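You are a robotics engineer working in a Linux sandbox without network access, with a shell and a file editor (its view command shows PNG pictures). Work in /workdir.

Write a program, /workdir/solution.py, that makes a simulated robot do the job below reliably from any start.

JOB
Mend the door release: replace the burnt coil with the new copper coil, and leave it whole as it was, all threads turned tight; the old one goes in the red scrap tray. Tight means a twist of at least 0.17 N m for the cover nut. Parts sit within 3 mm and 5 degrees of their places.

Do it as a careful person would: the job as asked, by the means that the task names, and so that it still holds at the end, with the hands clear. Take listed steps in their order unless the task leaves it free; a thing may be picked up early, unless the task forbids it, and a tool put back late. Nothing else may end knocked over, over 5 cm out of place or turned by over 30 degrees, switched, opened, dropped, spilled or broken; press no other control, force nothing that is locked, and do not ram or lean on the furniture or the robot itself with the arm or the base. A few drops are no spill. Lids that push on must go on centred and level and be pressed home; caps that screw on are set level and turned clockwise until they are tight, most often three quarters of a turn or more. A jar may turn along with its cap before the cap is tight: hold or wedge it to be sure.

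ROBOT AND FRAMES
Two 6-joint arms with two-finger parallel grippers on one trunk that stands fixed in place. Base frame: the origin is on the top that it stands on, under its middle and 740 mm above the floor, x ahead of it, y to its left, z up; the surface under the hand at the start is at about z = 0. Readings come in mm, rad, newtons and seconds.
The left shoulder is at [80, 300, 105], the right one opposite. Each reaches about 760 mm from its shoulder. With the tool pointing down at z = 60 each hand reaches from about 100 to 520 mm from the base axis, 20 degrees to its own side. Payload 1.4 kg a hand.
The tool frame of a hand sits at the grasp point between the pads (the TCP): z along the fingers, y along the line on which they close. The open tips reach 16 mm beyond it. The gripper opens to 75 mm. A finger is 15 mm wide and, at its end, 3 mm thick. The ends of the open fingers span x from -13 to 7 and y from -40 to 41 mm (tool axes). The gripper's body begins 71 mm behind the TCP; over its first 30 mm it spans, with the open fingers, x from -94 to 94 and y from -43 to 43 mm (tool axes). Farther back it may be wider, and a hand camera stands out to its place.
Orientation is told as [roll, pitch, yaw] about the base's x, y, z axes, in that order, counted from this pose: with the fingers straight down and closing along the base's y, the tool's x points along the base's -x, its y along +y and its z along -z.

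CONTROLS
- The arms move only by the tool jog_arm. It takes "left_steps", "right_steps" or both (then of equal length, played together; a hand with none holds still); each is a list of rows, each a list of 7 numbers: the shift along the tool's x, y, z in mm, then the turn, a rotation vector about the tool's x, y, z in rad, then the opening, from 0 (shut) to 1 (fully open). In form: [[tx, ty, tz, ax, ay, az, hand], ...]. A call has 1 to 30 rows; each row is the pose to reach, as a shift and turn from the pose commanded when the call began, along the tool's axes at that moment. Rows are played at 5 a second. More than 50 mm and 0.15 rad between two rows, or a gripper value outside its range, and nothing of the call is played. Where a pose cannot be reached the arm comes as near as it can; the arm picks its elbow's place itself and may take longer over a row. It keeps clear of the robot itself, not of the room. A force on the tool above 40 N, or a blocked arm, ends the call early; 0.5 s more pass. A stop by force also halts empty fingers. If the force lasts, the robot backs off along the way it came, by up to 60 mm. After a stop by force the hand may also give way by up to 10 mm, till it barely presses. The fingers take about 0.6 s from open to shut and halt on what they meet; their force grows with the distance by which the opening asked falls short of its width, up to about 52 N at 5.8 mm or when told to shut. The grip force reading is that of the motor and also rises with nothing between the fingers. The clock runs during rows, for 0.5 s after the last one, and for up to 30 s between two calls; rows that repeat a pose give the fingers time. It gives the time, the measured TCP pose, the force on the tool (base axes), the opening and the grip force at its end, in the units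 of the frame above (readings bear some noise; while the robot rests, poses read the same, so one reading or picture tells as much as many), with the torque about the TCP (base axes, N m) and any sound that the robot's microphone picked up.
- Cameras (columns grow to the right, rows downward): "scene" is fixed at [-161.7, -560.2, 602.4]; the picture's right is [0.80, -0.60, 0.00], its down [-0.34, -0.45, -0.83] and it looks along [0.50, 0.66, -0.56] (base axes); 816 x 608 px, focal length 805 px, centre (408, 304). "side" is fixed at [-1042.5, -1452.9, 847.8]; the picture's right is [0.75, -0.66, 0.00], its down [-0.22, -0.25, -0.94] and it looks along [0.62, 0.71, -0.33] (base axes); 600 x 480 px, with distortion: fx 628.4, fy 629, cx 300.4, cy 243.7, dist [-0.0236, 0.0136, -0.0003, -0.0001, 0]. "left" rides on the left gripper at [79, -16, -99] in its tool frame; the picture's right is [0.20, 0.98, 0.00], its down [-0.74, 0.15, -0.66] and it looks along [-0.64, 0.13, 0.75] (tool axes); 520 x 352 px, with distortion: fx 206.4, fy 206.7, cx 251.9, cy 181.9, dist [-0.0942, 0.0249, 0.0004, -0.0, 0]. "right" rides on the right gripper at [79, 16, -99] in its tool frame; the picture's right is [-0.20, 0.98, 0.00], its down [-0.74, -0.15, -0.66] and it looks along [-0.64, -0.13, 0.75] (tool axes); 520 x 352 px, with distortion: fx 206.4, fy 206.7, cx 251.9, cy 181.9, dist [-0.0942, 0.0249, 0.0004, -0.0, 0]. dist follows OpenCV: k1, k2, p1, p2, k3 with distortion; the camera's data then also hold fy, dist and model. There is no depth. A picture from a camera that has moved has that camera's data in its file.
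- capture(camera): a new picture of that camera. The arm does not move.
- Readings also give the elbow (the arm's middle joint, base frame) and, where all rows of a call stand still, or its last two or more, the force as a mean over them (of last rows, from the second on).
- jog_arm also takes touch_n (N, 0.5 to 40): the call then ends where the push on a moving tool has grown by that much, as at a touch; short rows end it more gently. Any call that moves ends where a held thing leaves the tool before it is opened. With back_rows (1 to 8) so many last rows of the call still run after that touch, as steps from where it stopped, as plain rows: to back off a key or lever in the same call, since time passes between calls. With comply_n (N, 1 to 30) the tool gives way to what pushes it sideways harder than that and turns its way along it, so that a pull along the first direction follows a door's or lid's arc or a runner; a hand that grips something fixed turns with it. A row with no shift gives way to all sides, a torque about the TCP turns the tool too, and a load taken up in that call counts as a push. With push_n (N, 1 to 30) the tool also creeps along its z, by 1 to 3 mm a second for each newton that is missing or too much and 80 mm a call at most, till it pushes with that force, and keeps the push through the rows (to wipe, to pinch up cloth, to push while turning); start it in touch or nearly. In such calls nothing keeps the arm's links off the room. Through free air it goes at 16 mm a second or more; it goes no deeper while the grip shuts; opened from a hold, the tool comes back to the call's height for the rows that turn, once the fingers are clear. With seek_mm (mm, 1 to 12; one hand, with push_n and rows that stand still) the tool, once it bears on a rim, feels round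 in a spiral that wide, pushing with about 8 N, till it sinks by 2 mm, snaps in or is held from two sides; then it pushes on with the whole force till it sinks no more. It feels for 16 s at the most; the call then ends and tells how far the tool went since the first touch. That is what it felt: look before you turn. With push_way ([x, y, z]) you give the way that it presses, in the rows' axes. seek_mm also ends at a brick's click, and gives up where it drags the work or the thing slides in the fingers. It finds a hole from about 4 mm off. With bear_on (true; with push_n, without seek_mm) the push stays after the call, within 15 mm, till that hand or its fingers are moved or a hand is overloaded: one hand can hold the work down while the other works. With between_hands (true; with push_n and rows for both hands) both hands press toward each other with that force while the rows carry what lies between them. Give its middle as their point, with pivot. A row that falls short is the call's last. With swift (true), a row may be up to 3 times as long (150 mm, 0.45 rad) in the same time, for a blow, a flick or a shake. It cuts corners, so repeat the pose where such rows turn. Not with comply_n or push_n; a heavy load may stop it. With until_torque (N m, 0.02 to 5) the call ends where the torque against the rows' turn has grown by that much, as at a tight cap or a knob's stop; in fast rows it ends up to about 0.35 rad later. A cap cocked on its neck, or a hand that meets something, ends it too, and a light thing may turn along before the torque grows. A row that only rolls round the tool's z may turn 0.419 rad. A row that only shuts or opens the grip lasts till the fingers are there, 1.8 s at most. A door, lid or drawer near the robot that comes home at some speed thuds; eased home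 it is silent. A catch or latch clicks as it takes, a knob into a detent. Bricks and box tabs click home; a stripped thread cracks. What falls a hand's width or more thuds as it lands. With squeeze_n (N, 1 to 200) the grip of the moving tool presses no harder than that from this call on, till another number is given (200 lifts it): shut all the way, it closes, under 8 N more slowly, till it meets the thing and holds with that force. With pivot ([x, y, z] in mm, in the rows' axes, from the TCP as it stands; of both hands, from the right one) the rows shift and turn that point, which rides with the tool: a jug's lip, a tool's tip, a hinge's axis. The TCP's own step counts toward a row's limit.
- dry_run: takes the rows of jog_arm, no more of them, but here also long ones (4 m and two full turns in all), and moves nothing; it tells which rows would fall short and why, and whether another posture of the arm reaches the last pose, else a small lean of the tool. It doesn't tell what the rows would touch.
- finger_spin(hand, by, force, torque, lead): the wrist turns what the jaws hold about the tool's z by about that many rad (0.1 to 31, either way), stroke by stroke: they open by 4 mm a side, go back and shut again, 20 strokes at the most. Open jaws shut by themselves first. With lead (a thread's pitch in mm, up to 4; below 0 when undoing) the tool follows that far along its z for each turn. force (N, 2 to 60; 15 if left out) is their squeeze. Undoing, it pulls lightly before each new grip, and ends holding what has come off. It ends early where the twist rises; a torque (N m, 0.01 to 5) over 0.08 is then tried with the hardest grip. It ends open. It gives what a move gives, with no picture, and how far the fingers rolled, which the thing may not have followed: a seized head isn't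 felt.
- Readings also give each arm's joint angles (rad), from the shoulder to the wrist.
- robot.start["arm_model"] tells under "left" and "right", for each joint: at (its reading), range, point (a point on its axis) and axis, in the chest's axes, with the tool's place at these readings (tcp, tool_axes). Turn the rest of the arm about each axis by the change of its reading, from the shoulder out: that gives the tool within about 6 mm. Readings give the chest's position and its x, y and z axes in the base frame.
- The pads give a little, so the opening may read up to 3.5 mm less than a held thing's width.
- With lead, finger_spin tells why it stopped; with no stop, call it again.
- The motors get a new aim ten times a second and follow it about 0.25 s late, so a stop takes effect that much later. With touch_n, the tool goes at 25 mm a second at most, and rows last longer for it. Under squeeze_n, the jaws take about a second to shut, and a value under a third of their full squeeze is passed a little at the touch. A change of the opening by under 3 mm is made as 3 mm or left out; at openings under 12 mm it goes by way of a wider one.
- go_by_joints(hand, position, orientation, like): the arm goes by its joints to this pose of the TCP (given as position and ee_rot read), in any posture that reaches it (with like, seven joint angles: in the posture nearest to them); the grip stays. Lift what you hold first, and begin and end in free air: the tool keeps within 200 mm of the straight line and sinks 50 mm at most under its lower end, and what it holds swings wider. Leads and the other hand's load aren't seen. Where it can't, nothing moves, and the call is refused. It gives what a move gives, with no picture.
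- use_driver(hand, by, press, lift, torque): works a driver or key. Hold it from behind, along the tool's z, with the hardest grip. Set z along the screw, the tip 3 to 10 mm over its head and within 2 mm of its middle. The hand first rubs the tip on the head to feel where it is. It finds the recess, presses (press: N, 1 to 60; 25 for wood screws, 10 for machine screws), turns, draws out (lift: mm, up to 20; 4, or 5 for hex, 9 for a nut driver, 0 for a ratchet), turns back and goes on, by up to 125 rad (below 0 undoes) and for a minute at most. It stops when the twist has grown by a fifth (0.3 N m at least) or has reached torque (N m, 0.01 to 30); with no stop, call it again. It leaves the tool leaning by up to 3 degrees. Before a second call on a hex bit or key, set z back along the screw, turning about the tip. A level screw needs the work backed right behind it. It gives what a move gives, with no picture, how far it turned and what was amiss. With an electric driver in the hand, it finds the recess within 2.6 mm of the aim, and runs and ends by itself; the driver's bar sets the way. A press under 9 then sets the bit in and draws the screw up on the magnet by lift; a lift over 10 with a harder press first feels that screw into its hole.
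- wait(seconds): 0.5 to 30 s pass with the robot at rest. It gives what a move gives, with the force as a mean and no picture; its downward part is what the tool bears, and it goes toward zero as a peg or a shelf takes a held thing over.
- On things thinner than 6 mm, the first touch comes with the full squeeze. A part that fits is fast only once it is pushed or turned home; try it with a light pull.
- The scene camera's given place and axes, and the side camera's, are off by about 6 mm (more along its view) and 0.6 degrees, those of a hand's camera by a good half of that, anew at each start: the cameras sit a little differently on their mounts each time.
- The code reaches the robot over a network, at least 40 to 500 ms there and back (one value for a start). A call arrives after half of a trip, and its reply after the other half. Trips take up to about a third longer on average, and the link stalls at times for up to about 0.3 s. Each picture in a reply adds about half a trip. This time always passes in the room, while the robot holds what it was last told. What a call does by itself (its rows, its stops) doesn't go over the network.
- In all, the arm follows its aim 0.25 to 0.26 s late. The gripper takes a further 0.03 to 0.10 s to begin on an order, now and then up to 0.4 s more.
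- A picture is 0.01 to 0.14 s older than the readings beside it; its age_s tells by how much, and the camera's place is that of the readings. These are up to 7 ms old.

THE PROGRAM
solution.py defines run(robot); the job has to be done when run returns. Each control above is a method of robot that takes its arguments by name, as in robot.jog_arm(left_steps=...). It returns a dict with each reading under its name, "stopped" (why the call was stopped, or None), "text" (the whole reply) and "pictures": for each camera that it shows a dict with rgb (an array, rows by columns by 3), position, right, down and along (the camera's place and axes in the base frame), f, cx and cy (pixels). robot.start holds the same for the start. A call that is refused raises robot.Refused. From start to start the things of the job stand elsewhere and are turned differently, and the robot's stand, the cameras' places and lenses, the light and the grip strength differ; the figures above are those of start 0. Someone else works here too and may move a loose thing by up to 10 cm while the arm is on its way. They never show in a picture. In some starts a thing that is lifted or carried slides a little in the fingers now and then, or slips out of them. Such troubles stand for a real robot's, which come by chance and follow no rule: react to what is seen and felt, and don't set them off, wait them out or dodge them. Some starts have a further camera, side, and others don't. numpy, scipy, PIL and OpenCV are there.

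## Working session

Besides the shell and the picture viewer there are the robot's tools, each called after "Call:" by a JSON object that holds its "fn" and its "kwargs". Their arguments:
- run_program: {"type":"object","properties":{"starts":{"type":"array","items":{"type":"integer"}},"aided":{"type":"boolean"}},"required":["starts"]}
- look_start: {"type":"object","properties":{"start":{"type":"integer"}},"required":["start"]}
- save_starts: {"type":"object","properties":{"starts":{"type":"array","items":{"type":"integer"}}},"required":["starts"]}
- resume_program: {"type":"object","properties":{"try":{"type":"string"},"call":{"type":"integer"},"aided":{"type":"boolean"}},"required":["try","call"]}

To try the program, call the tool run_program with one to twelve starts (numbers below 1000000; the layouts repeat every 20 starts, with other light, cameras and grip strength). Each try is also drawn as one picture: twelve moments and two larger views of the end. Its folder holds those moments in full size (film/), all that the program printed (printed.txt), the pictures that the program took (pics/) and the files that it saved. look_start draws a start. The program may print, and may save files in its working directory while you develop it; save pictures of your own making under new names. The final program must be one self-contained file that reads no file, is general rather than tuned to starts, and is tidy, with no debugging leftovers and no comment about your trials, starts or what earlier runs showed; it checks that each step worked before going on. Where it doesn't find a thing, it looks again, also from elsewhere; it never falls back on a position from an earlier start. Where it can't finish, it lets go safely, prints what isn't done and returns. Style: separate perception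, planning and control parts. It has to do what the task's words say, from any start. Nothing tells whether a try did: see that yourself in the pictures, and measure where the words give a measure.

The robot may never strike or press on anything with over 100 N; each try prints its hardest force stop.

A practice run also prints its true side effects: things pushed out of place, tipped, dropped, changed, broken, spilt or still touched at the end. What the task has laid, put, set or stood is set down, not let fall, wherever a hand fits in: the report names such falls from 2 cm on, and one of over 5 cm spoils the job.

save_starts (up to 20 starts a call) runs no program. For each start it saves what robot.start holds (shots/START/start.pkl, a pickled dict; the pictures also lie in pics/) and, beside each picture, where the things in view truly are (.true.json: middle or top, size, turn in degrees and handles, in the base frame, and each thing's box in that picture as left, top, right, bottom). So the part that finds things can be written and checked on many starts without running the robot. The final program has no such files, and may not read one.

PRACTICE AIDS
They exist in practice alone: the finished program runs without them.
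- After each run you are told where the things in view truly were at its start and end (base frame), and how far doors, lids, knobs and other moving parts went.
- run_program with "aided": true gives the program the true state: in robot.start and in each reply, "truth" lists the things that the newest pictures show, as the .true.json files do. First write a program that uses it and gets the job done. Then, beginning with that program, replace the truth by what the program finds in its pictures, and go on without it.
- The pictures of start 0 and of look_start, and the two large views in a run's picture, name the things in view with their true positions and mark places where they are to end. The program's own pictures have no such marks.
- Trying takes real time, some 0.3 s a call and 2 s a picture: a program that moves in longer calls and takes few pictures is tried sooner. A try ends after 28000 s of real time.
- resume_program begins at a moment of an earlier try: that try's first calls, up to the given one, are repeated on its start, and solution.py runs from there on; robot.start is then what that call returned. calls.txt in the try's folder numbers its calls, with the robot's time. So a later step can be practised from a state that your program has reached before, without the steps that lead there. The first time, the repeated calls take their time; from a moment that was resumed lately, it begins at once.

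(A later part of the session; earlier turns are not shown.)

Call:
{"fn": "run_program", "kwargs": {"starts": [201,202,204,205,208,209,211,212,214,215,218,219]}}

```text
start 201: the program ran to its end; ended at 1556 s after 555 calls; force stops 0; side effects: none; picture: runs/034_start201/film.png
truly, at the start (base frame, mm): copper coil middle [306.0, 328.0, 22.0], turned 24.0 degrees; release cover middle [235.0, 60.0, 41.0], turned -90.0 degrees; cover nut middle [235.0, 92.0, 70.0], turned -90.0 degrees; cover nut middle [235.0, 28.0, 70.0], turned -90.0 degrees; red scrap tray top [255.0, -215.0, 12.0], turned -90.0 degrees; yellow duster middle [517.0, -372.0, 21.0], its own corners [[602.0, -328.0, 1.0], [563.0, -416.0, 1.0], [567.0, -401.0, 3.0], [461.0, -282.0, 1.0]], 22% lying open; red scrap tray middle [255.0, -215.0, 22.0], turned -90.0 degrees; release leaflet middle [502.0, 103.0, 133.0], turned -90.0 degrees; orange t-shirt middle [517.0, 483.0, 44.0], its own corners (two of the hem, then the upper outer ends) [[423.0, 475.0, 4.0], [527.0, 502.0, 2.0], [436.0, 354.0, 12.0], [448.0, 542.0, 1.0]], the middle of its top edge [627.0, 451.0, 4.0], 12% lying open; repair board middle [255.0, 50.0, 8.0], turned -90.0 degrees; release body middle [235.0, 30.0, 40.0], turned -90.0 degrees
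truly, at the end (base frame, mm): copper coil middle [235.0, 60.0, 34.0], turned -90.0 degrees; release cover middle [235.0, 60.0, 41.0], turned -90.0 degrees; cover nut middle [235.0, 92.0, 70.0], turned -19.0 degrees; cover nut middle [235.0, 28.0, 70.0], turned 19.0 degrees; burnt coil middle [259.0, -215.0, 26.0], turned -180.0 degrees; red scrap tray top [255.0, -215.0, 12.0], turned -90.0 degrees; red scrap tray middle [255.0, -215.0, 22.0], turned -90.0 degrees; yellow duster middle [517.0, -372.0, 21.0], its own corners [[602.0, -328.0, 1.0], [563.0, -416.0, 1.0], [567.0, -401.0, 3.0], [461.0, -282.0, 1.0]], 22% lying open; repair board middle [255.0, 50.0, 8.0], turned -90.0 degrees; orange t-shirt middle [517.0, 483.0, 44.0], its own corners (two of the hem, then the upper outer ends) [[423.0, 475.0, 4.0], [527.0, 502.0, 2.0], [436.0, 354.0, 12.0], [448.0, 542.0, 1.0]], the middle of its top edge [627.0, 451.0, 4.0], 12% lying open; release leaflet middle [502.0, 103.0, 133.0], turned -90.0 degrees; release body middle [235.0, 30.0, 40.0], turned -90.0 degrees
Done: find the release from the left.
Done: find the release from the right.
Done: find the scrap tray.
Done: find the new coil.
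Done: take a cover nut off.
Done: take a cover nut off.
Done: take the cover off.
Done: take the retainer bar off.
Done: put the burnt coil in the scrap tray.
Done: fit the new coil.
Done: fit the retainer bar.
Trying again: the cover has slid in the fingers.
Done: fit the cover.
Done: screw a cover nut on tight.
Done: screw a cover nut on tight.
Done: see that the burnt coil is still in the tray.

start 202: the program ran to its end; ended at 1427 s after 538 calls; force stops 0; side effects: none; picture: runs/034_start202/film.png
truly, at the start (base frame, mm): copper coil middle [276.0, 381.0, 22.0], turned 120.0 degrees; release cover middle [235.0, 110.0, 41.0], turned -90.0 degrees; cover nut middle [235.0, 142.0, 70.0], turned -90.0 degrees; cover nut middle [235.0, 78.0, 70.0], turned -90.0 degrees; red scrap tray top [255.0, -165.0, 12.0], turned -90.0 degrees; yellow duster middle [517.0, -322.0, 21.0], its own corners [[602.0, -278.0, 1.0], [563.0, -366.0, 1.0], [567.0, -351.0, 3.0], [461.0, -232.0, 1.0]], 22% lying open; red scrap tray middle [255.0, -165.0, 22.0], turned -90.0 degrees; release leaflet middle [525.0, 67.0, 133.0], turned -88.0 degrees; repair board middle [255.0, 100.0, 8.0], turned -90.0 degrees; orange t-shirt middle [517.0, 533.0, 44.0], its own corners (two of the hem, then the upper outer ends) [[423.0, 525.0, 4.0], [527.0, 552.0, 2.0], [436.0, 404.0, 12.0], [448.0, 592.0, 1.0]], the middle of its top edge [627.0, 501.0, 4.0], 12% lying open; release body middle [235.0, 80.0, 40.0], turned -90.0 degrees
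truly, at the end (base frame, mm): copper coil middle [235.0, 109.0, 34.0], turned 90.0 degrees; release cover middle [234.0, 110.0, 41.0], turned -90.0 degrees; cover nut middle [236.0, 142.0, 70.0], turned -136.0 degrees; cover nut middle [235.0, 78.0, 70.0], turned 76.0 degrees; burnt coil middle [256.0, -163.0, 26.0], turned 180.0 degrees; red scrap tray top [255.0, -165.0, 12.0], turned -90.0 degrees; red scrap tray middle [255.0, -165.0, 22.0], turned -90.0 degrees; repair board middle [255.0, 100.0, 8.0], turned -90.0 degrees; yellow duster middle [517.0, -322.0, 21.0], its own corners [[602.0, -278.0, 1.0], [563.0, -366.0, 1.0], [567.0, -351.0, 3.0], [461.0, -232.0, 1.0]], 22% lying open; release body middle [235.0, 80.0, 40.0], turned -90.0 degrees; orange t-shirt middle [517.0, 533.0, 44.0], its own corners (two of the hem, then the upper outer ends) [[423.0, 525.0, 4.0], [527.0, 552.0, 2.0], [436.0, 404.0, 12.0], [448.0, 592.0, 1.0]], the middle of its top edge [627.0, 501.0, 4.0], 12% lying open; release leaflet middle [525.0, 67.0, 133.0], turned -88.0 degrees
Done: find the release from the left.
Done: find the release from the right.
Done: find the scrap tray.
Done: find the new coil.
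Done: take a cover nut off.
Done: take a cover nut off.
Done: take the cover off.
Trying again: the retainer bar slipped out of the left hand.
Done: take the retainer bar off.
Done: put the burnt coil in the scrap tray.
Done: fit the new coil.
Done: fit the retainer bar.
Done: fit the cover.
Done: screw a cover nut on tight.
Done: screw a cover nut on tight.
Done: see that the burnt coil is still in the tray.

start 204: the program ran to its end; ended at 1301 s after 533 calls; force stops 0; side effects: none; picture: runs/034_start204/film.png
truly, at the start (base frame, mm): copper coil middle [402.0, 213.0, 22.0], turned 16.0 degrees; release cover middle [285.0, 60.0, 41.0], turned -90.0 degrees; cover nut middle [285.0, 92.0, 70.0], turned -90.0 degrees; cover nut middle [285.0, 28.0, 70.0], turned -90.0 degrees; red scrap tray top [305.0, -215.0, 12.0], turned -90.0 degrees; red scrap tray middle [305.0, -215.0, 22.0], turned -90.0 degrees; yellow duster middle [567.0, -372.0, 21.0], its own corners [[652.0, -328.0, 1.0], [613.0, -416.0, 1.0], [617.0, -401.0, 3.0], [511.0, -282.0, 1.0]], 22% lying open; release leaflet middle [560.0, 101.0, 133.0], turned -89.0 degrees; orange t-shirt middle [567.0, 483.0, 44.0], its own corners (two of the hem, then the upper outer ends) [[473.0, 475.0, 4.0], [577.0, 502.0, 2.0], [486.0, 354.0, 12.0], [498.0, 542.0, 1.0]], the middle of its top edge [677.0, 451.0, 4.0], 12% lying open; repair board middle [305.0, 50.0, 8.0], turned -90.0 degrees; release body middle [285.0, 30.0, 40.0], turned -90.0 degrees
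truly, at the end (base frame, mm): copper coil middle [284.0, 60.0, 34.0], turned -90.0 degrees; release cover middle [284.0, 60.0, 41.0], turned -90.0 degrees; cover nut middle [285.0, 92.0, 70.0], turned 40.0 degrees; cover nut middle [285.0, 28.0, 70.0], turned 13.0 degrees; burnt coil middle [304.0, -216.0, 26.0], turned -180.0 degrees; red scrap tray top [305.0, -215.0, 12.0], turned -90.0 degrees; red scrap tray middle [305.0, -215.0, 22.0], turned -90.0 degrees; repair board middle [305.0, 50.0, 8.0], turned -90.0 degrees; yellow duster middle [567.0, -372.0, 21.0], its own corners [[652.0, -328.0, 1.0], [613.0, -416.0, 1.0], [617.0, -401.0, 3.0], [511.0, -282.0, 1.0]], 22% lying open; release body middle [285.0, 30.0, 40.0], turned -90.0 degrees; orange t-shirt middle [567.0, 483.0, 44.0], its own corners (two of the hem, then the upper outer ends) [[473.0, 475.0, 4.0], [577.0, 502.0, 2.0], [486.0, 354.0, 12.0], [498.0, 542.0, 1.0]], the middle of its top edge [677.0, 451.0, 4.0], 12% lying open; release leaflet middle [560.0, 101.0, 133.0], turned -89.0 degrees
Done: find the release from the left.
Done: find the release from the right.
Done: find the scrap tray.
Done: find the new coil.
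Done: take a cover nut off.
Done: take a cover nut off.
Done: take the cover off.
Done: take the retainer bar off.
Done: put the burnt coil in the scrap tray.
Done: fit the new coil.
Done: fit the retainer bar.
Done: fit the cover.
Done: screw a cover nut on tight.
Done: screw a cover nut on tight.
Done: see that the burnt coil is still in the tray.

start 205: the program ran to its end; ended at 1347 s after 571 calls; force stops 0; side effects: none; picture: runs/034_start205/film.png
truly, at the start (base frame, mm): copper coil middle [452.0, 192.0, 22.0], turned -179.0 degrees; release cover middle [335.0, 10.0, 41.0], turned -90.0 degrees; cover nut middle [335.0, 42.0, 70.0], turned -90.0 degrees; cover nut middle [335.0, -22.0, 70.0], turned -90.0 degrees; red scrap tray top [355.0, -265.0, 12.0], turned -90.0 degrees; red scrap tray middle [355.0, -265.0, 22.0], turned -90.0 degrees; orange t-shirt middle [617.0, 433.0, 44.0], its own corners (two of the hem, then the upper outer ends) [[523.0, 425.0, 4.0], [627.0, 452.0, 2.0], [536.0, 304.0, 12.0], [548.0, 492.0, 1.0]], the middle of its top edge [727.0, 401.0, 4.0], 12% lying open; yellow duster middle [617.0, -422.0, 21.0], its own corners [[702.0, -378.0, 1.0], [663.0, -466.0, 1.0], [667.0, -451.0, 3.0], [561.0, -332.0, 1.0]], 22% lying open; release body middle [335.0, -20.0, 40.0], turned -90.0 degrees; repair board middle [355.0, 0.0, 8.0], turned -90.0 degrees; release leaflet middle [626.0, 48.0, 133.0], turned -88.0 degrees
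truly, at the end (base frame, mm): copper coil middle [335.0, 10.0, 34.0], turned 90.0 degrees; release cover middle [334.0, 10.0, 41.0], turned -90.0 degrees; cover nut middle [335.0, 42.0, 70.0], turned -76.0 degrees; cover nut middle [335.0, -22.0, 70.0], turned -20.0 degrees; burnt coil middle [355.0, -265.0, 26.0], turned -180.0 degrees; red scrap tray top [355.0, -265.0, 12.0], turned -90.0 degrees; red scrap tray middle [355.0, -265.0, 22.0], turned -90.0 degrees; release body middle [335.0, -20.0, 40.0], turned -90.0 degrees; repair board middle [355.0, 0.0, 8.0], turned -90.0 degrees; orange t-shirt middle [617.0, 433.0, 44.0], its own corners (two of the hem, then the upper outer ends) [[523.0, 425.0, 4.0], [627.0, 452.0, 2.0], [536.0, 304.0, 12.0], [548.0, 492.0, 1.0]], the middle of its top edge [727.0, 401.0, 4.0], 12% lying open; yellow duster middle [617.0, -422.0, 21.0], its own corners [[702.0, -378.0, 1.0], [663.0, -466.0, 1.0], [667.0, -451.0, 3.0], [561.0, -332.0, 1.0]], 22% lying open
Done: find the release from the left.
Done: find the release from the right.
Done: find the scrap tray.
Done: find the new coil.
Done: take a cover nut off.
Done: take a cover nut off.
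Done: take the cover off.
Done: take the retainer bar off.
Done: put the burnt coil in the scrap tray.
Done: fit the new coil.
Done: fit the retainer bar.
Done: fit the cover.
Done: screw a cover nut on tight.
Done: screw a cover nut on tight.
Done: see that the burnt coil is still in the tray.

start 208: the program ran to its end; ended at 1275 s after 515 calls; force stops 0; side effects: none; picture: runs/034_start208/film.png
truly, at the start (base frame, mm): copper coil middle [250.0, 366.0, 22.0], turned 122.0 degrees; release cover middle [285.0, 60.0, 41.0], turned -90.0 degrees; cover nut middle [285.0, 92.0, 70.0], turned -90.0 degrees; cover nut middle [285.0, 28.0, 70.0], turned -90.0 degrees; red scrap tray middle [305.0, -215.0, 22.0], turned -90.0 degrees; yellow duster middle [567.0, -372.0, 21.0], its own corners [[652.0, -328.0, 1.0], [613.0, -416.0, 1.0], [617.0, -401.0, 3.0], [511.0, -282.0, 1.0]], 22% lying open; orange t-shirt middle [567.0, 483.0, 44.0], its own corners (two of the hem, then the upper outer ends) [[473.0, 475.0, 4.0], [577.0, 502.0, 2.0], [486.0, 354.0, 12.0], [498.0, 542.0, 1.0]], the middle of its top edge [677.0, 451.0, 4.0], 12% lying open; release leaflet middle [575.0, 77.0, 133.0], turned -93.0 degrees; repair board middle [305.0, 50.0, 8.0], turned -90.0 degrees; release body middle [285.0, 30.0, 40.0], turned -90.0 degrees
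truly, at the end (base frame, mm): copper coil middle [285.0, 61.0, 34.0], turned 90.0 degrees; release cover middle [285.0, 61.0, 41.0], turned -90.0 degrees; cover nut middle [285.0, 92.0, 70.0], turned 45.0 degrees; cover nut middle [285.0, 28.0, 70.0], turned 46.0 degrees; burnt coil middle [304.0, -215.0, 26.0], turned -180.0 degrees; red scrap tray top [305.0, -215.0, 12.0], turned -90.0 degrees; red scrap tray middle [305.0, -215.0, 22.0], turned -90.0 degrees; repair board middle [305.0, 50.0, 8.0], turned -90.0 degrees; yellow duster middle [567.0, -372.0, 21.0], its own corners [[652.0, -328.0, 1.0], [613.0, -416.0, 1.0], [617.0, -401.0, 3.0], [511.0, -282.0, 1.0]], 22% lying open; release body middle [285.0, 30.0, 40.0], turned -90.0 degrees; orange t-shirt middle [567.0, 483.0, 44.0], its own corners (two of the hem, then the upper outer ends) [[473.0, 475.0, 4.0], [577.0, 502.0, 2.0], [486.0, 354.0, 12.0], [498.0, 542.0, 1.0]], the middle of its top edge [677.0, 451.0, 4.0], 12% lying open; release leaflet middle [575.0, 77.0, 133.0], turned -93.0 degrees
Done: find the release from the left.
Done: find the release from the right.
Done: find the scrap tray.
Done: find the new coil.
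Done: take a cover nut off.
Done: take a cover nut off.
Done: take the cover off.
Done: take the retainer bar off.
Done: put the burnt coil in the scrap tray.
Done: fit the new coil.
Done: fit the retainer bar.
Done: fit the cover.
Done: screw a cover nut on tight.
Done: screw a cover nut on tight.
Done: see that the burnt coil is still in the tray.

start 209: the program ran to its end; ended at 1372 s after 552 calls; force stops 0; side effects: none; picture: runs/034_start209/film.png
truly, at the start (base frame, mm): copper coil middle [443.0, 231.0, 22.0], turned -23.0 degrees; release cover middle [335.0, -40.0, 41.0], turned -90.0 degrees; cover nut middle [335.0, -8.0, 70.0], turned -90.0 degrees; cover nut middle [335.0, -72.0, 70.0], turned -90.0 degrees; red scrap tray top [355.0, -315.0, 12.0], turned -90.0 degrees; red scrap tray middle [355.0, -315.0, 22.0], turned -90.0 degrees; release body middle [335.0, -70.0, 40.0], turned -90.0 degrees; orange t-shirt middle [617.0, 383.0, 44.0], its own corners (two of the hem, then the upper outer ends) [[523.0, 375.0, 4.0], [627.0, 402.0, 2.0], [536.0, 254.0, 12.0], [548.0, 442.0, 1.0]], the middle of its top edge [727.0, 351.0, 4.0], 12% lying open; repair board middle [355.0, -50.0, 8.0], turned -90.0 degrees; yellow duster middle [617.0, -472.0, 21.0], its own corners [[702.0, -428.0, 1.0], [663.0, -516.0, 1.0], [667.0, -501.0, 3.0], [561.0, -382.0, 1.0]], 22% lying open; release leaflet middle [620.0, -62.0, 133.0], turned -92.0 degrees
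truly, at the end (base frame, mm): copper coil middle [334.0, -41.0, 34.0], turned -90.0 degrees; coil retainer middle [334.0, -41.0, 53.0], turned -90.0 degrees; release cover middle [334.0, -40.0, 41.0], turned -90.0 degrees; cover nut middle [334.0, -8.0, 70.0], turned -4.0 degrees; cover nut middle [334.0, -72.0, 70.0], turned -33.0 degrees; burnt coil middle [355.0, -315.0, 26.0], turned -180.0 degrees; red scrap tray top [355.0, -315.0, 12.0], turned -90.0 degrees; red scrap tray middle [355.0, -315.0, 22.0], turned -90.0 degrees; release body middle [334.0, -70.0, 40.0], turned -90.0 degrees; repair board middle [355.0, -50.0, 8.0], turned -90.0 degrees; orange t-shirt middle [617.0, 383.0, 44.0], its own corners (two of the hem, then the upper outer ends) [[523.0, 375.0, 4.0], [627.0, 402.0, 2.0], [536.0, 254.0, 12.0], [548.0, 442.0, 1.0]], the middle of its top edge [727.0, 351.0, 4.0], 12% lying open; yellow duster middle [617.0, -472.0, 21.0], its own corners [[702.0, -428.0, 1.0], [663.0, -516.0, 1.0], [667.0, -501.0, 3.0], [561.0, -382.0, 1.0]], 22% lying open; release leaflet middle [620.0, -62.0, 133.0], turned -92.0 degrees
Done: find the release from the left.
Done: find the release from the right.
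Done: find the scrap tray.
Done: find the new coil.
Done: take a cover nut off.
Done: take a cover nut off.
Done: take the cover off.
Done: take the retainer bar off.
Done: put the burnt coil in the scrap tray.
Done: fit the new coil.
Done: fit the retainer bar.
Done: fit the cover.
Done: screw a cover nut on tight.
Done: screw a cover nut on tight.
Done: see that the burnt coil is still in the tray.

start 211: the program ran to its end; ended at 1576 s after 570 calls; force stops 0; side effects: none; picture: runs/034_start211/film.png
truly, at the start (base frame, mm): copper coil middle [329.0, 367.0, 22.0], turned 131.0 degrees; release cover middle [285.0, 60.0, 41.0], turned -90.0 degrees; cover nut middle [285.0, 92.0, 70.0], turned -90.0 degrees; cover nut middle [285.0, 28.0, 70.0], turned -90.0 degrees; red scrap tray top [305.0, -215.0, 12.0], turned -90.0 degrees; red scrap tray middle [305.0, -215.0, 22.0], turned -90.0 degrees; yellow duster middle [567.0, -372.0, 21.0], its own corners [[652.0, -328.0, 1.0], [613.0, -416.0, 1.0], [617.0, -401.0, 3.0], [511.0, -282.0, 1.0]], 22% lying open; orange t-shirt middle [567.0, 483.0, 44.0], its own corners (two of the hem, then the upper outer ends) [[473.0, 475.0, 4.0], [577.0, 502.0, 2.0], [486.0, 354.0, 12.0], [498.0, 542.0, 1.0]], the middle of its top edge [677.0, 451.0, 4.0], 12% lying open; repair board middle [305.0, 50.0, 8.0], turned -90.0 degrees; release leaflet middle [565.0, 34.0, 133.0], turned -90.0 degrees; release body middle [285.0, 30.0, 40.0], turned -90.0 degrees
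truly, at the end (base frame, mm): copper coil middle [285.0, 60.0, 34.0], turned 90.0 degrees; release cover middle [286.0, 60.0, 41.0], turned -90.0 degrees; cover nut middle [285.0, 92.0, 70.0], turned 37.0 degrees; cover nut middle [285.0, 28.0, 70.0], turned 14.0 degrees; burnt coil middle [305.0, -215.0, 26.0], turned -180.0 degrees; red scrap tray top [305.0, -215.0, 12.0], turned -90.0 degrees; red scrap tray middle [305.0, -215.0, 22.0], turned -90.0 degrees; repair board middle [305.0, 50.0, 8.0], turned -90.0 degrees; release body middle [285.0, 30.0, 40.0], turned -90.0 degrees; yellow duster middle [567.0, -372.0, 21.0], its own corners [[652.0, -328.0, 1.0], [613.0, -416.0, 1.0], [617.0, -401.0, 3.0], [511.0, -282.0, 1.0]], 22% lying open; orange t-shirt middle [567.0, 483.0, 44.0], its own corners (two of the hem, then the upper outer ends) [[473.0, 475.0, 4.0], [577.0, 502.0, 2.0], [486.0, 354.0, 12.0], [498.0, 542.0, 1.0]], the middle of its top edge [677.0, 451.0, 4.0], 12% lying open; release leaflet middle [565.0, 34.0, 133.0], turned -90.0 degrees
Done: find the release from the left.
Done: find the release from the right.
Done: find the scrap tray.
Done: find the new coil.
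Done: take a cover nut off.
Done: take a cover nut off.
Done: take the cover off.
Done: take the retainer bar off.
Done: put the burnt coil in the scrap tray.
Trying again: the new coil is not where it was.
Done: fit the new coil.
Done: fit the retainer bar.
Done: fit the cover.
Done: screw a cover nut on tight.
Done: screw a cover nut on tight.
Done: see that the burnt coil is still in the tray.

start 212: the program ran to its end; ended at 1226 s after 511 calls; force stops 0; side effects: none; picture: runs/034_start212/film.png
truly, at the start (base frame, mm): copper coil middle [258.0, 182.0, 22.0], turned -66.0 degrees; release cover middle [235.0, -90.0, 41.0], turned -90.0 degrees; cover nut middle [235.0, -58.0, 70.0], turned -90.0 degrees; cover nut middle [235.0, -122.0, 70.0], turned -90.0 degrees; red scrap tray top [255.0, -365.0, 12.0], turned -90.0 degrees; orange t-shirt middle [516.0, 333.0, 43.0], its own corners (two of the hem, then the upper outer ends) [[423.0, 325.0, 3.0], [527.0, 352.0, 2.0], [437.0, 204.0, 12.0], [448.0, 392.0, 1.0]], the middle of its top edge [627.0, 301.0, 4.0], 12% lying open; red scrap tray middle [255.0, -365.0, 22.0], turned -90.0 degrees; release leaflet middle [523.0, -86.0, 133.0], turned -89.0 degrees; release body middle [235.0, -120.0, 40.0], turned -90.0 degrees; repair board middle [255.0, -100.0, 8.0], turned -90.0 degrees; yellow duster middle [517.0, -522.0, 21.0], its own corners [[602.0, -478.0, 1.0], [563.0, -566.0, 1.0], [567.0, -551.0, 3.0], [461.0, -432.0, 1.0]], 22% lying open
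truly, at the end (base frame, mm): copper coil middle [235.0, -90.0, 34.0], turned -91.0 degrees; release cover middle [234.0, -90.0, 41.0], turned -90.0 degrees; cover nut middle [235.0, -58.0, 70.0], turned 116.0 degrees; cover nut middle [235.0, -122.0, 70.0], turned 106.0 degrees; burnt coil middle [254.0, -365.0, 26.0], turned -180.0 degrees; red scrap tray top [255.0, -365.0, 12.0], turned -90.0 degrees; red scrap tray middle [255.0, -365.0, 22.0], turned -90.0 degrees; release body middle [235.0, -120.0, 40.0], turned -90.0 degrees; orange t-shirt middle [516.0, 333.0, 43.0], its own corners (two of the hem, then the upper outer ends) [[423.0, 325.0, 3.0], [527.0, 352.0, 2.0], [437.0, 204.0, 12.0], [448.0, 392.0, 1.0]], the middle of its top edge [627.0, 301.0, 4.0], 12% lying open; repair board middle [255.0, -100.0, 8.0], turned -90.0 degrees; yellow duster middle [517.0, -522.0, 21.0], its own corners [[602.0, -478.0, 1.0], [563.0, -566.0, 1.0], [567.0, -551.0, 3.0], [461.0, -432.0, 1.0]], 22% lying open; release leaflet middle [523.0, -86.0, 133.0], turned -89.0 degrees
Done: find the release from the left.
Done: find the release from the right.
Done: find the scrap tray.
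Done: find the new coil.
Done: take a cover nut off.
Done: take a cover nut off.
Done: take the cover off.
Done: take the retainer bar off.
Done: put the burnt coil in the scrap tray.
Done: fit the new coil.
Done: fit the retainer bar.
Done: fit the cover.
Done: screw a cover nut on tight.
Done: screw a cover nut on tight.
Done: see that the burnt coil is still in the tray.

start 214: the program ran to its end; ended at 1474 s after 541 calls; force stops 0; side effects: none; picture: runs/034_start214/film.png
truly, at the start (base frame, mm): copper coil middle [382.0, 268.0, 22.0], turned 47.0 degrees; release cover middle [335.0, 10.0, 41.0], turned -90.0 degrees; cover nut middle [335.0, 42.0, 70.0], turned -90.0 degrees; cover nut middle [335.0, -22.0, 70.0], turned -90.0 degrees; red scrap tray top [355.0, -265.0, 12.0], turned -90.0 degrees; red scrap tray middle [355.0, -265.0, 22.0], turned -90.0 degrees; yellow duster middle [617.0, -422.0, 21.0], its own corners [[702.0, -378.0, 1.0], [663.0, -466.0, 1.0], [667.0, -451.0, 3.0], [561.0, -332.0, 1.0]], 22% lying open; orange t-shirt middle [617.0, 433.0, 44.0], its own corners (two of the hem, then the upper outer ends) [[523.0, 425.0, 4.0], [627.0, 452.0, 2.0], [536.0, 304.0, 12.0], [548.0, 492.0, 1.0]], the middle of its top edge [727.0, 401.0, 4.0], 12% lying open; release body middle [335.0, -20.0, 40.0], turned -90.0 degrees; repair board middle [355.0, 0.0, 8.0], turned -90.0 degrees; release leaflet middle [633.0, 21.0, 133.0], turned -90.0 degrees
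truly, at the end (base frame, mm): copper coil middle [335.0, 10.0, 34.0], turned -90.0 degrees; coil retainer middle [335.0, 10.0, 53.0], turned -90.0 degrees; release cover middle [334.0, 9.0, 41.0], turned -90.0 degrees; cover nut middle [335.0, 42.0, 70.0], turned 45.0 degrees; cover nut middle [335.0, -22.0, 70.0], turned 38.0 degrees; burnt coil middle [354.0, -265.0, 26.0], turned -180.0 degrees; red scrap tray top [355.0, -265.0, 12.0], turned -90.0 degrees; red scrap tray middle [355.0, -265.0, 22.0], turned -90.0 degrees; release body middle [335.0, -20.0, 40.0], turned -90.0 degrees; repair board middle [355.0, 0.0, 8.0], turned -90.0 degrees; yellow duster middle [617.0, -422.0, 21.0], its own corners [[702.0, -378.0, 1.0], [663.0, -466.0, 1.0], [667.0, -451.0, 3.0], [561.0, -332.0, 1.0]], 22% lying open; orange t-shirt middle [617.0, 433.0, 44.0], its own corners (two of the hem, then the upper outer ends) [[523.0, 425.0, 4.0], [627.0, 452.0, 2.0], [536.0, 304.0, 12.0], [548.0, 492.0, 1.0]], the middle of its top edge [727.0, 401.0, 4.0], 12% lying open
Done: find the release from the left.
Done: find the release from the right.
Done: find the scrap tray.
Done: find the new coil.
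Done: take a cover nut off.
Done: take a cover nut off.
Done: take the cover off.
Done: take the retainer bar off.
Done: put the burnt coil in the scrap tray.
Done: fit the new coil.
Trying again: the retainer bar is not where it was.
Done: fit the retainer bar.
Done: fit the cover.
Done: screw a cover nut on tight.
Done: screw a cover nut on tight.
Done: see that the burnt coil is still in the tray.

start 215: the program ran to its end; ended at 1382 s after 554 calls; force stops 0; side effects: none; picture: runs/034_start215/film.png
truly, at the start (base frame, mm): copper coil middle [344.0, 352.0, 22.0], turned 146.0 degrees; release cover middle [285.0, 60.0, 41.0], turned -90.0 degrees; cover nut middle [285.0, 92.0, 70.0], turned -90.0 degrees; cover nut middle [285.0, 28.0, 70.0], turned -90.0 degrees; red scrap tray top [305.0, -215.0, 12.0], turned -90.0 degrees; red scrap tray middle [305.0, -215.0, 22.0], turned -90.0 degrees; yellow duster middle [567.0, -372.0, 21.0], its own corners [[652.0, -328.0, 1.0], [613.0, -416.0, 1.0], [617.0, -401.0, 3.0], [511.0, -282.0, 1.0]], 22% lying open; orange t-shirt middle [567.0, 483.0, 44.0], its own corners (two of the hem, then the upper outer ends) [[473.0, 475.0, 4.0], [577.0, 502.0, 2.0], [486.0, 354.0, 12.0], [498.0, 542.0, 1.0]], the middle of its top edge [677.0, 451.0, 4.0], 12% lying open; repair board middle [305.0, 50.0, 8.0], turned -90.0 degrees; release leaflet middle [564.0, 27.0, 133.0], turned -92.0 degrees; release body middle [285.0, 30.0, 40.0], turned -90.0 degrees
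truly, at the end (base frame, mm): copper coil middle [285.0, 61.0, 34.0], turned 89.0 degrees; release cover middle [284.0, 61.0, 41.0], turned -90.0 degrees; cover nut middle [285.0, 92.0, 70.0], turned 7.0 degrees; cover nut middle [285.0, 28.0, 70.0], turned -16.0 degrees; burnt coil middle [304.0, -216.0, 26.0], turned -179.0 degrees; red scrap tray top [305.0, -215.0, 12.0], turned -90.0 degrees; red scrap tray middle [305.0, -215.0, 22.0], turned -90.0 degrees; repair board middle [305.0, 50.0, 8.0], turned -90.0 degrees; yellow duster middle [567.0, -372.0, 21.0], its own corners [[652.0, -328.0, 1.0], [613.0, -416.0, 1.0], [617.0, -401.0, 3.0], [511.0, -282.0, 1.0]], 22% lying open; release body middle [285.0, 30.0, 40.0], turned -90.0 degrees; orange t-shirt middle [567.0, 483.0, 44.0], its own corners (two of the hem, then the upper outer ends) [[473.0, 475.0, 4.0], [577.0, 502.0, 2.0], [486.0, 354.0, 12.0], [498.0, 542.0, 1.0]], the middle of its top edge [677.0, 451.0, 4.0], 12% lying open; release leaflet middle [564.0, 27.0, 133.0], turned -92.0 degrees
Done: find the release from the left.
Done: find the release from the right.
Done: find the scrap tray.
Done: find the new coil.
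Done: take a cover nut off.
Done: take a cover nut off.
Done: take the cover off.
Done: take the retainer bar off.
Done: put the burnt coil in the scrap tray.
Done: fit the new coil.
Done: fit the retainer bar.
Trying again: the cover has slid in the fingers.
Done: fit the cover.
Done: screw a cover nut on tight.
Done: screw a cover nut on tight.
Done: see that the burnt coil is still in the tray.

start 218: the program ran to its end; ended at 1245 s after 511 calls; force stops 0; side effects: none; picture: runs/034_start218/film.png
truly, at the start (base frame, mm): copper coil middle [253.0, 291.0, 22.0], turned -177.0 degrees; release cover middle [285.0, 60.0, 41.0], turned -90.0 degrees; cover nut middle [285.0, 92.0, 70.0], turned -90.0 degrees; cover nut middle [285.0, 28.0, 70.0], turned -90.0 degrees; red scrap tray top [305.0, -215.0, 12.0], turned -90.0 degrees; red scrap tray middle [305.0, -215.0, 22.0], turned -90.0 degrees; yellow duster middle [567.0, -372.0, 21.0], its own corners [[652.0, -328.0, 1.0], [613.0, -416.0, 1.0], [617.0, -401.0, 3.0], [511.0, -282.0, 1.0]], 22% lying open; orange t-shirt middle [567.0, 483.0, 44.0], its own corners (two of the hem, then the upper outer ends) [[473.0, 475.0, 4.0], [577.0, 502.0, 2.0], [486.0, 354.0, 12.0], [498.0, 542.0, 1.0]], the middle of its top edge [677.0, 451.0, 4.0], 12% lying open; release leaflet middle [575.0, 73.0, 133.0], turned -92.0 degrees; repair board middle [305.0, 50.0, 8.0], turned -90.0 degrees; release body middle [285.0, 30.0, 40.0], turned -90.0 degrees
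truly, at the end (base frame, mm): copper coil middle [285.0, 60.0, 34.0], turned 89.0 degrees; release cover middle [284.0, 61.0, 41.0], turned -90.0 degrees; cover nut middle [284.0, 92.0, 70.0], turned 41.0 degrees; cover nut middle [284.0, 28.0, 70.0], turned 54.0 degrees; burnt coil middle [305.0, -214.0, 26.0], turned -179.0 degrees; red scrap tray top [305.0, -215.0, 12.0], turned -90.0 degrees; red scrap tray middle [305.0, -215.0, 22.0], turned -90.0 degrees; repair board middle [305.0, 50.0, 8.0], turned -90.0 degrees; yellow duster middle [567.0, -372.0, 21.0], its own corners [[652.0, -328.0, 1.0], [613.0, -416.0, 1.0], [617.0, -401.0, 3.0], [511.0, -282.0, 1.0]], 22% lying open; release body middle [284.0, 30.0, 40.0], turned -90.0 degrees; orange t-shirt middle [567.0, 483.0, 44.0], its own corners (two of the hem, then the upper outer ends) [[473.0, 475.0, 4.0], [577.0, 502.0, 2.0], [486.0, 354.0, 12.0], [498.0, 542.0, 1.0]], the middle of its top edge [677.0, 451.0, 4.0], 12% lying open; release leaflet middle [575.0, 73.0, 133.0], turned -92.0 degrees
Done: find the release from the left.
Done: find the release from the right.
Done: find the scrap tray.
Done: find the new coil.
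Done: take a cover nut off.
Done: take a cover nut off.
Done: take the cover off.
Done: take the retainer bar off.
Done: put the burnt coil in the scrap tray.
Done: fit the new coil.
Done: fit the retainer bar.
Done: fit the cover.
Done: screw a cover nut on tight.
Done: screw a cover nut on tight.
Done: see that the burnt coil is still in the tray.

start 219: the program ran to its end; ended at 1312 s after 550 calls; force stops 0; side effects: none; picture: runs/034_start219/film.png
truly, at the start (base frame, mm): copper coil middle [327.0, 312.0, 22.0], turned -102.0 degrees; release cover middle [335.0, 10.0, 41.0], turned -90.0 degrees; cover nut middle [335.0, 42.0, 70.0], turned -90.0 degrees; cover nut middle [335.0, -22.0, 70.0], turned -90.0 degrees; red scrap tray top [355.0, -265.0, 12.0], turned -90.0 degrees; red scrap tray middle [355.0, -265.0, 22.0], turned -90.0 degrees; orange t-shirt middle [617.0, 433.0, 44.0], its own corners (two of the hem, then the upper outer ends) [[523.0, 425.0, 4.0], [627.0, 452.0, 2.0], [536.0, 304.0, 12.0], [548.0, 492.0, 1.0]], the middle of its top edge [727.0, 401.0, 4.0], 12% lying open; yellow duster middle [617.0, -422.0, 21.0], its own corners [[702.0, -378.0, 1.0], [663.0, -466.0, 1.0], [667.0, -451.0, 3.0], [561.0, -332.0, 1.0]], 22% lying open; release body middle [335.0, -20.0, 40.0], turned -90.0 degrees; repair board middle [355.0, 0.0, 8.0], turned -90.0 degrees; release leaflet middle [622.0, -23.0, 133.0], turned -88.0 degrees
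truly, at the end (base frame, mm): copper coil middle [335.0, 9.0, 34.0], turned -90.0 degrees; coil retainer middle [336.0, 10.0, 53.0], turned -90.0 degrees; release cover middle [335.0, 8.0, 41.0], turned -90.0 degrees; cover nut middle [335.0, 42.0, 70.0], turned 16.0 degrees; cover nut middle [335.0, -22.0, 70.0], turned -47.0 degrees; burnt coil middle [355.0, -265.0, 26.0], turned -180.0 degrees; red scrap tray top [355.0, -265.0, 12.0], turned -90.0 degrees; red scrap tray middle [355.0, -265.0, 22.0], turned -90.0 degrees; release body middle [335.0, -20.0, 40.0], turned -90.0 degrees; repair board middle [355.0, 0.0, 8.0], turned -90.0 degrees; yellow duster middle [617.0, -422.0, 21.0], its own corners [[702.0, -378.0, 1.0], [663.0, -466.0, 1.0], [667.0, -451.0, 3.0], [561.0, -332.0, 1.0]], 22% lying open; orange t-shirt middle [617.0, 433.0, 44.0], its own corners (two of the hem, then the upper outer ends) [[523.0, 425.0, 4.0], [627.0, 452.0, 2.0], [536.0, 304.0, 12.0], [548.0, 492.0, 1.0]], the middle of its top edge [727.0, 401.0, 4.0], 12% lying open
Done: find the release from the left.
Done: find the release from the right.
Done: find the scrap tray.
Done: find the new coil.
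Done: take a cover nut off.
Done: take a cover nut off.
Done: take the cover off.
Done: take the retainer bar off.
Done: put the burnt coil in the scrap tray.
Trying again: the new coil is not where it was.
Done: fit the new coil.
Done: fit the retainer bar.
Done: fit the cover.
Done: screw a cover nut on tight.
Done: screw a cover nut on tight.
Done: see that the burnt coil is still in the tray.
```

```bash
cd /workdir; cp solution.py dev/core034.py; cp solution.py dev/solution_keep.py; cat dev/ends.py; ls runs/034_start201 runs/034_start201/film; ls dev | tr '\n' ' '
```

```text
import sys,glob,cv2,numpy as np
ims=[]
for r in sorted(glob.glob('/workdir/runs/%s*'%sys.argv[1])):
    f=sorted(glob.glob(r+'/film/*.png'))[-1]; im=cv2.imread(f); h,w=im.shape[:2]
    im=cv2.resize(im[int(h*.18):,int(w*.22):],(480,376),interpolation=cv2.INTER_AREA); cv2.putText(im,r.split('start')[-1],(5,22),0,.8,(0,255,255),2); ims.append(im)
while len(ims)%4: ims.append(ims[0]*0)
cv2.imwrite('/workdir/dev/a.png',np.vstack([np.hstack(ims[i:i+4]) for i in range(0,len(ims),4)]))
runs/034_start201:
calls.txt
film
film.png
pics
printed.txt
solution.py

runs/034_start201/film:
00_0s.png
01_68s.png
02_113s.png
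03_169s.png
04_239s.png
05_335s.png
06_530s.png
07_735s.png
08_957s.png
09_1128s.png
10_1332s.png
11_1556s.png
D.pkl D2.pkl D3.pkl F.pkl __pycache__ a.png armdev.py b.png ba.py c.png core.py core024.py core026.py core027.py core029.py core031.py core032.py core034.py dev2.py dims.pkl dims.py dry.pkl ed.py ends.py inc.sh ins.py kin.py kin1.pkl loc.py mk.py model.py mont.py pp.py prs.py raw.py reach.py sheet.py sheet0.png sheet1.png show.py solution_keep.py solution_torque.py solution_wrap.py src_024 src_026 src_027 src_029 src_031 t1.py t10.py t11.py t12.py t13.py t14.py t15.py t16.py t2.py t3.py t30.py t4.py t40.py t41.py t42.py t43.py t44.py t45.py t46.py t5.py t50.py t51.py t52.py t53.py t54.py t55.py t56.py t57.py t58.py t59.py t6.py t60.py t61.py t7.py t8.py t9.py tr.sh trk.py ts.sh tt.py vis.py wrap.py 
```

```bash
cd /workdir
python3 dev/ends.py 034; cat dev/solution_torque.py | tail -60; tail -30 runs/034_start201/calls.txt | cut -c1-260
```

```text
import sys; sys.path.insert(0,'/workdir/dev')
import wrap, numpy as np
from wrap import core, S
def run(robot):
    last={}
    class R:
        start=robot.start; Refused=robot.Refused
        def __getattr__(s,n):
            def call(**k):
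                d=getattr(robot,n)(**k); last.update(d); return d
            return call
    R.start=dict(robot.start); R.start['pictures']={s:robot.capture(camera=s)['pictures'][s] for s in ('left','right')}
    if 'arm_model' not in R.start:
        import pickle; R.start['arm_model']=pickle.load(open('/workdir/shots/0/start.pkl','rb'))['arm_model']
    def after(job,r):
        for nut,key in zip(job.world.nuts,('nutA','nutB')):
            arm,low,high=core.plan_turning(job.arms,nut); job.use(arm); mid=(low+high)/2
            def yaw():
                job.look(arm); return wrap.truth_of(key,nut.centre)['yaw']
            mz=lambda: last[arm.side+'_ft_torque'][2]
            job.grip_nut(arm,nut,mid); y0=yaw(); m0=mz()
            st=job.turn_nut(arm,nut,-0.6,0.015,until_torque=0.17); m1=mz(); arm.let_go(); y1=yaw()
            print(key,arm.side,'tighten with 0.17: stopped',st,'nut yaw',y0,'->',y1,'Mz',m0,m1)
            job.grip_nut(arm,nut,mid); job.turn_nut(arm,nut,1.1,0.06); arm.let_go(); y2=yaw()
            job.grip_nut(arm,nut,high); out=[]
            for k in range(22):
                job.turn_nut(arm,nut,-0.07,0.07); m=mz(); out.append('%d:%.2f'%(core.wrap(np.radians(yaw()-y0))*57.3,m))
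                if len(out)>6 and int(out[-1].split(':')[0])<-3: break
            print('  undone to',y2,'; again (deg from where it was left : Mz)',' '.join(out)); arm.let_go()
    wrap.run(R(),upto=2,after=after)
526 1469.4 s jog_arm
527 1471.2 s jog_arm
528 1476.3 s jog_arm
529 1479.9 s jog_arm
530 1480.2 s capture
531 1482.5 s jog_arm
532 1489.0 s jog_arm
533 1490.8 s jog_arm
534 1494.9 s jog_arm
535 1495.3 s capture
536 1497.4 s jog_arm
537 1508.9 s jog_arm
538 1510.7 s jog_arm
539 1514.2 s jog_arm
540 1514.5 s capture
541 1516.6 s jog_arm
542 1527.0 s jog_arm
543 1528.9 s jog_arm
544 1532.3 s jog_arm
545 1532.7 s capture
546 1534.8 s jog_arm
547 1536.6 s jog_arm
548 1538.5 s jog_arm
549 1541.1 s jog_arm
550 1541.4 s capture
551 1547.1 s jog_arm
552 1550.1 s jog_arm
553 1550.4 s capture
554 1552.8 s jog_arm
555 1556.0 s jog_arm
```

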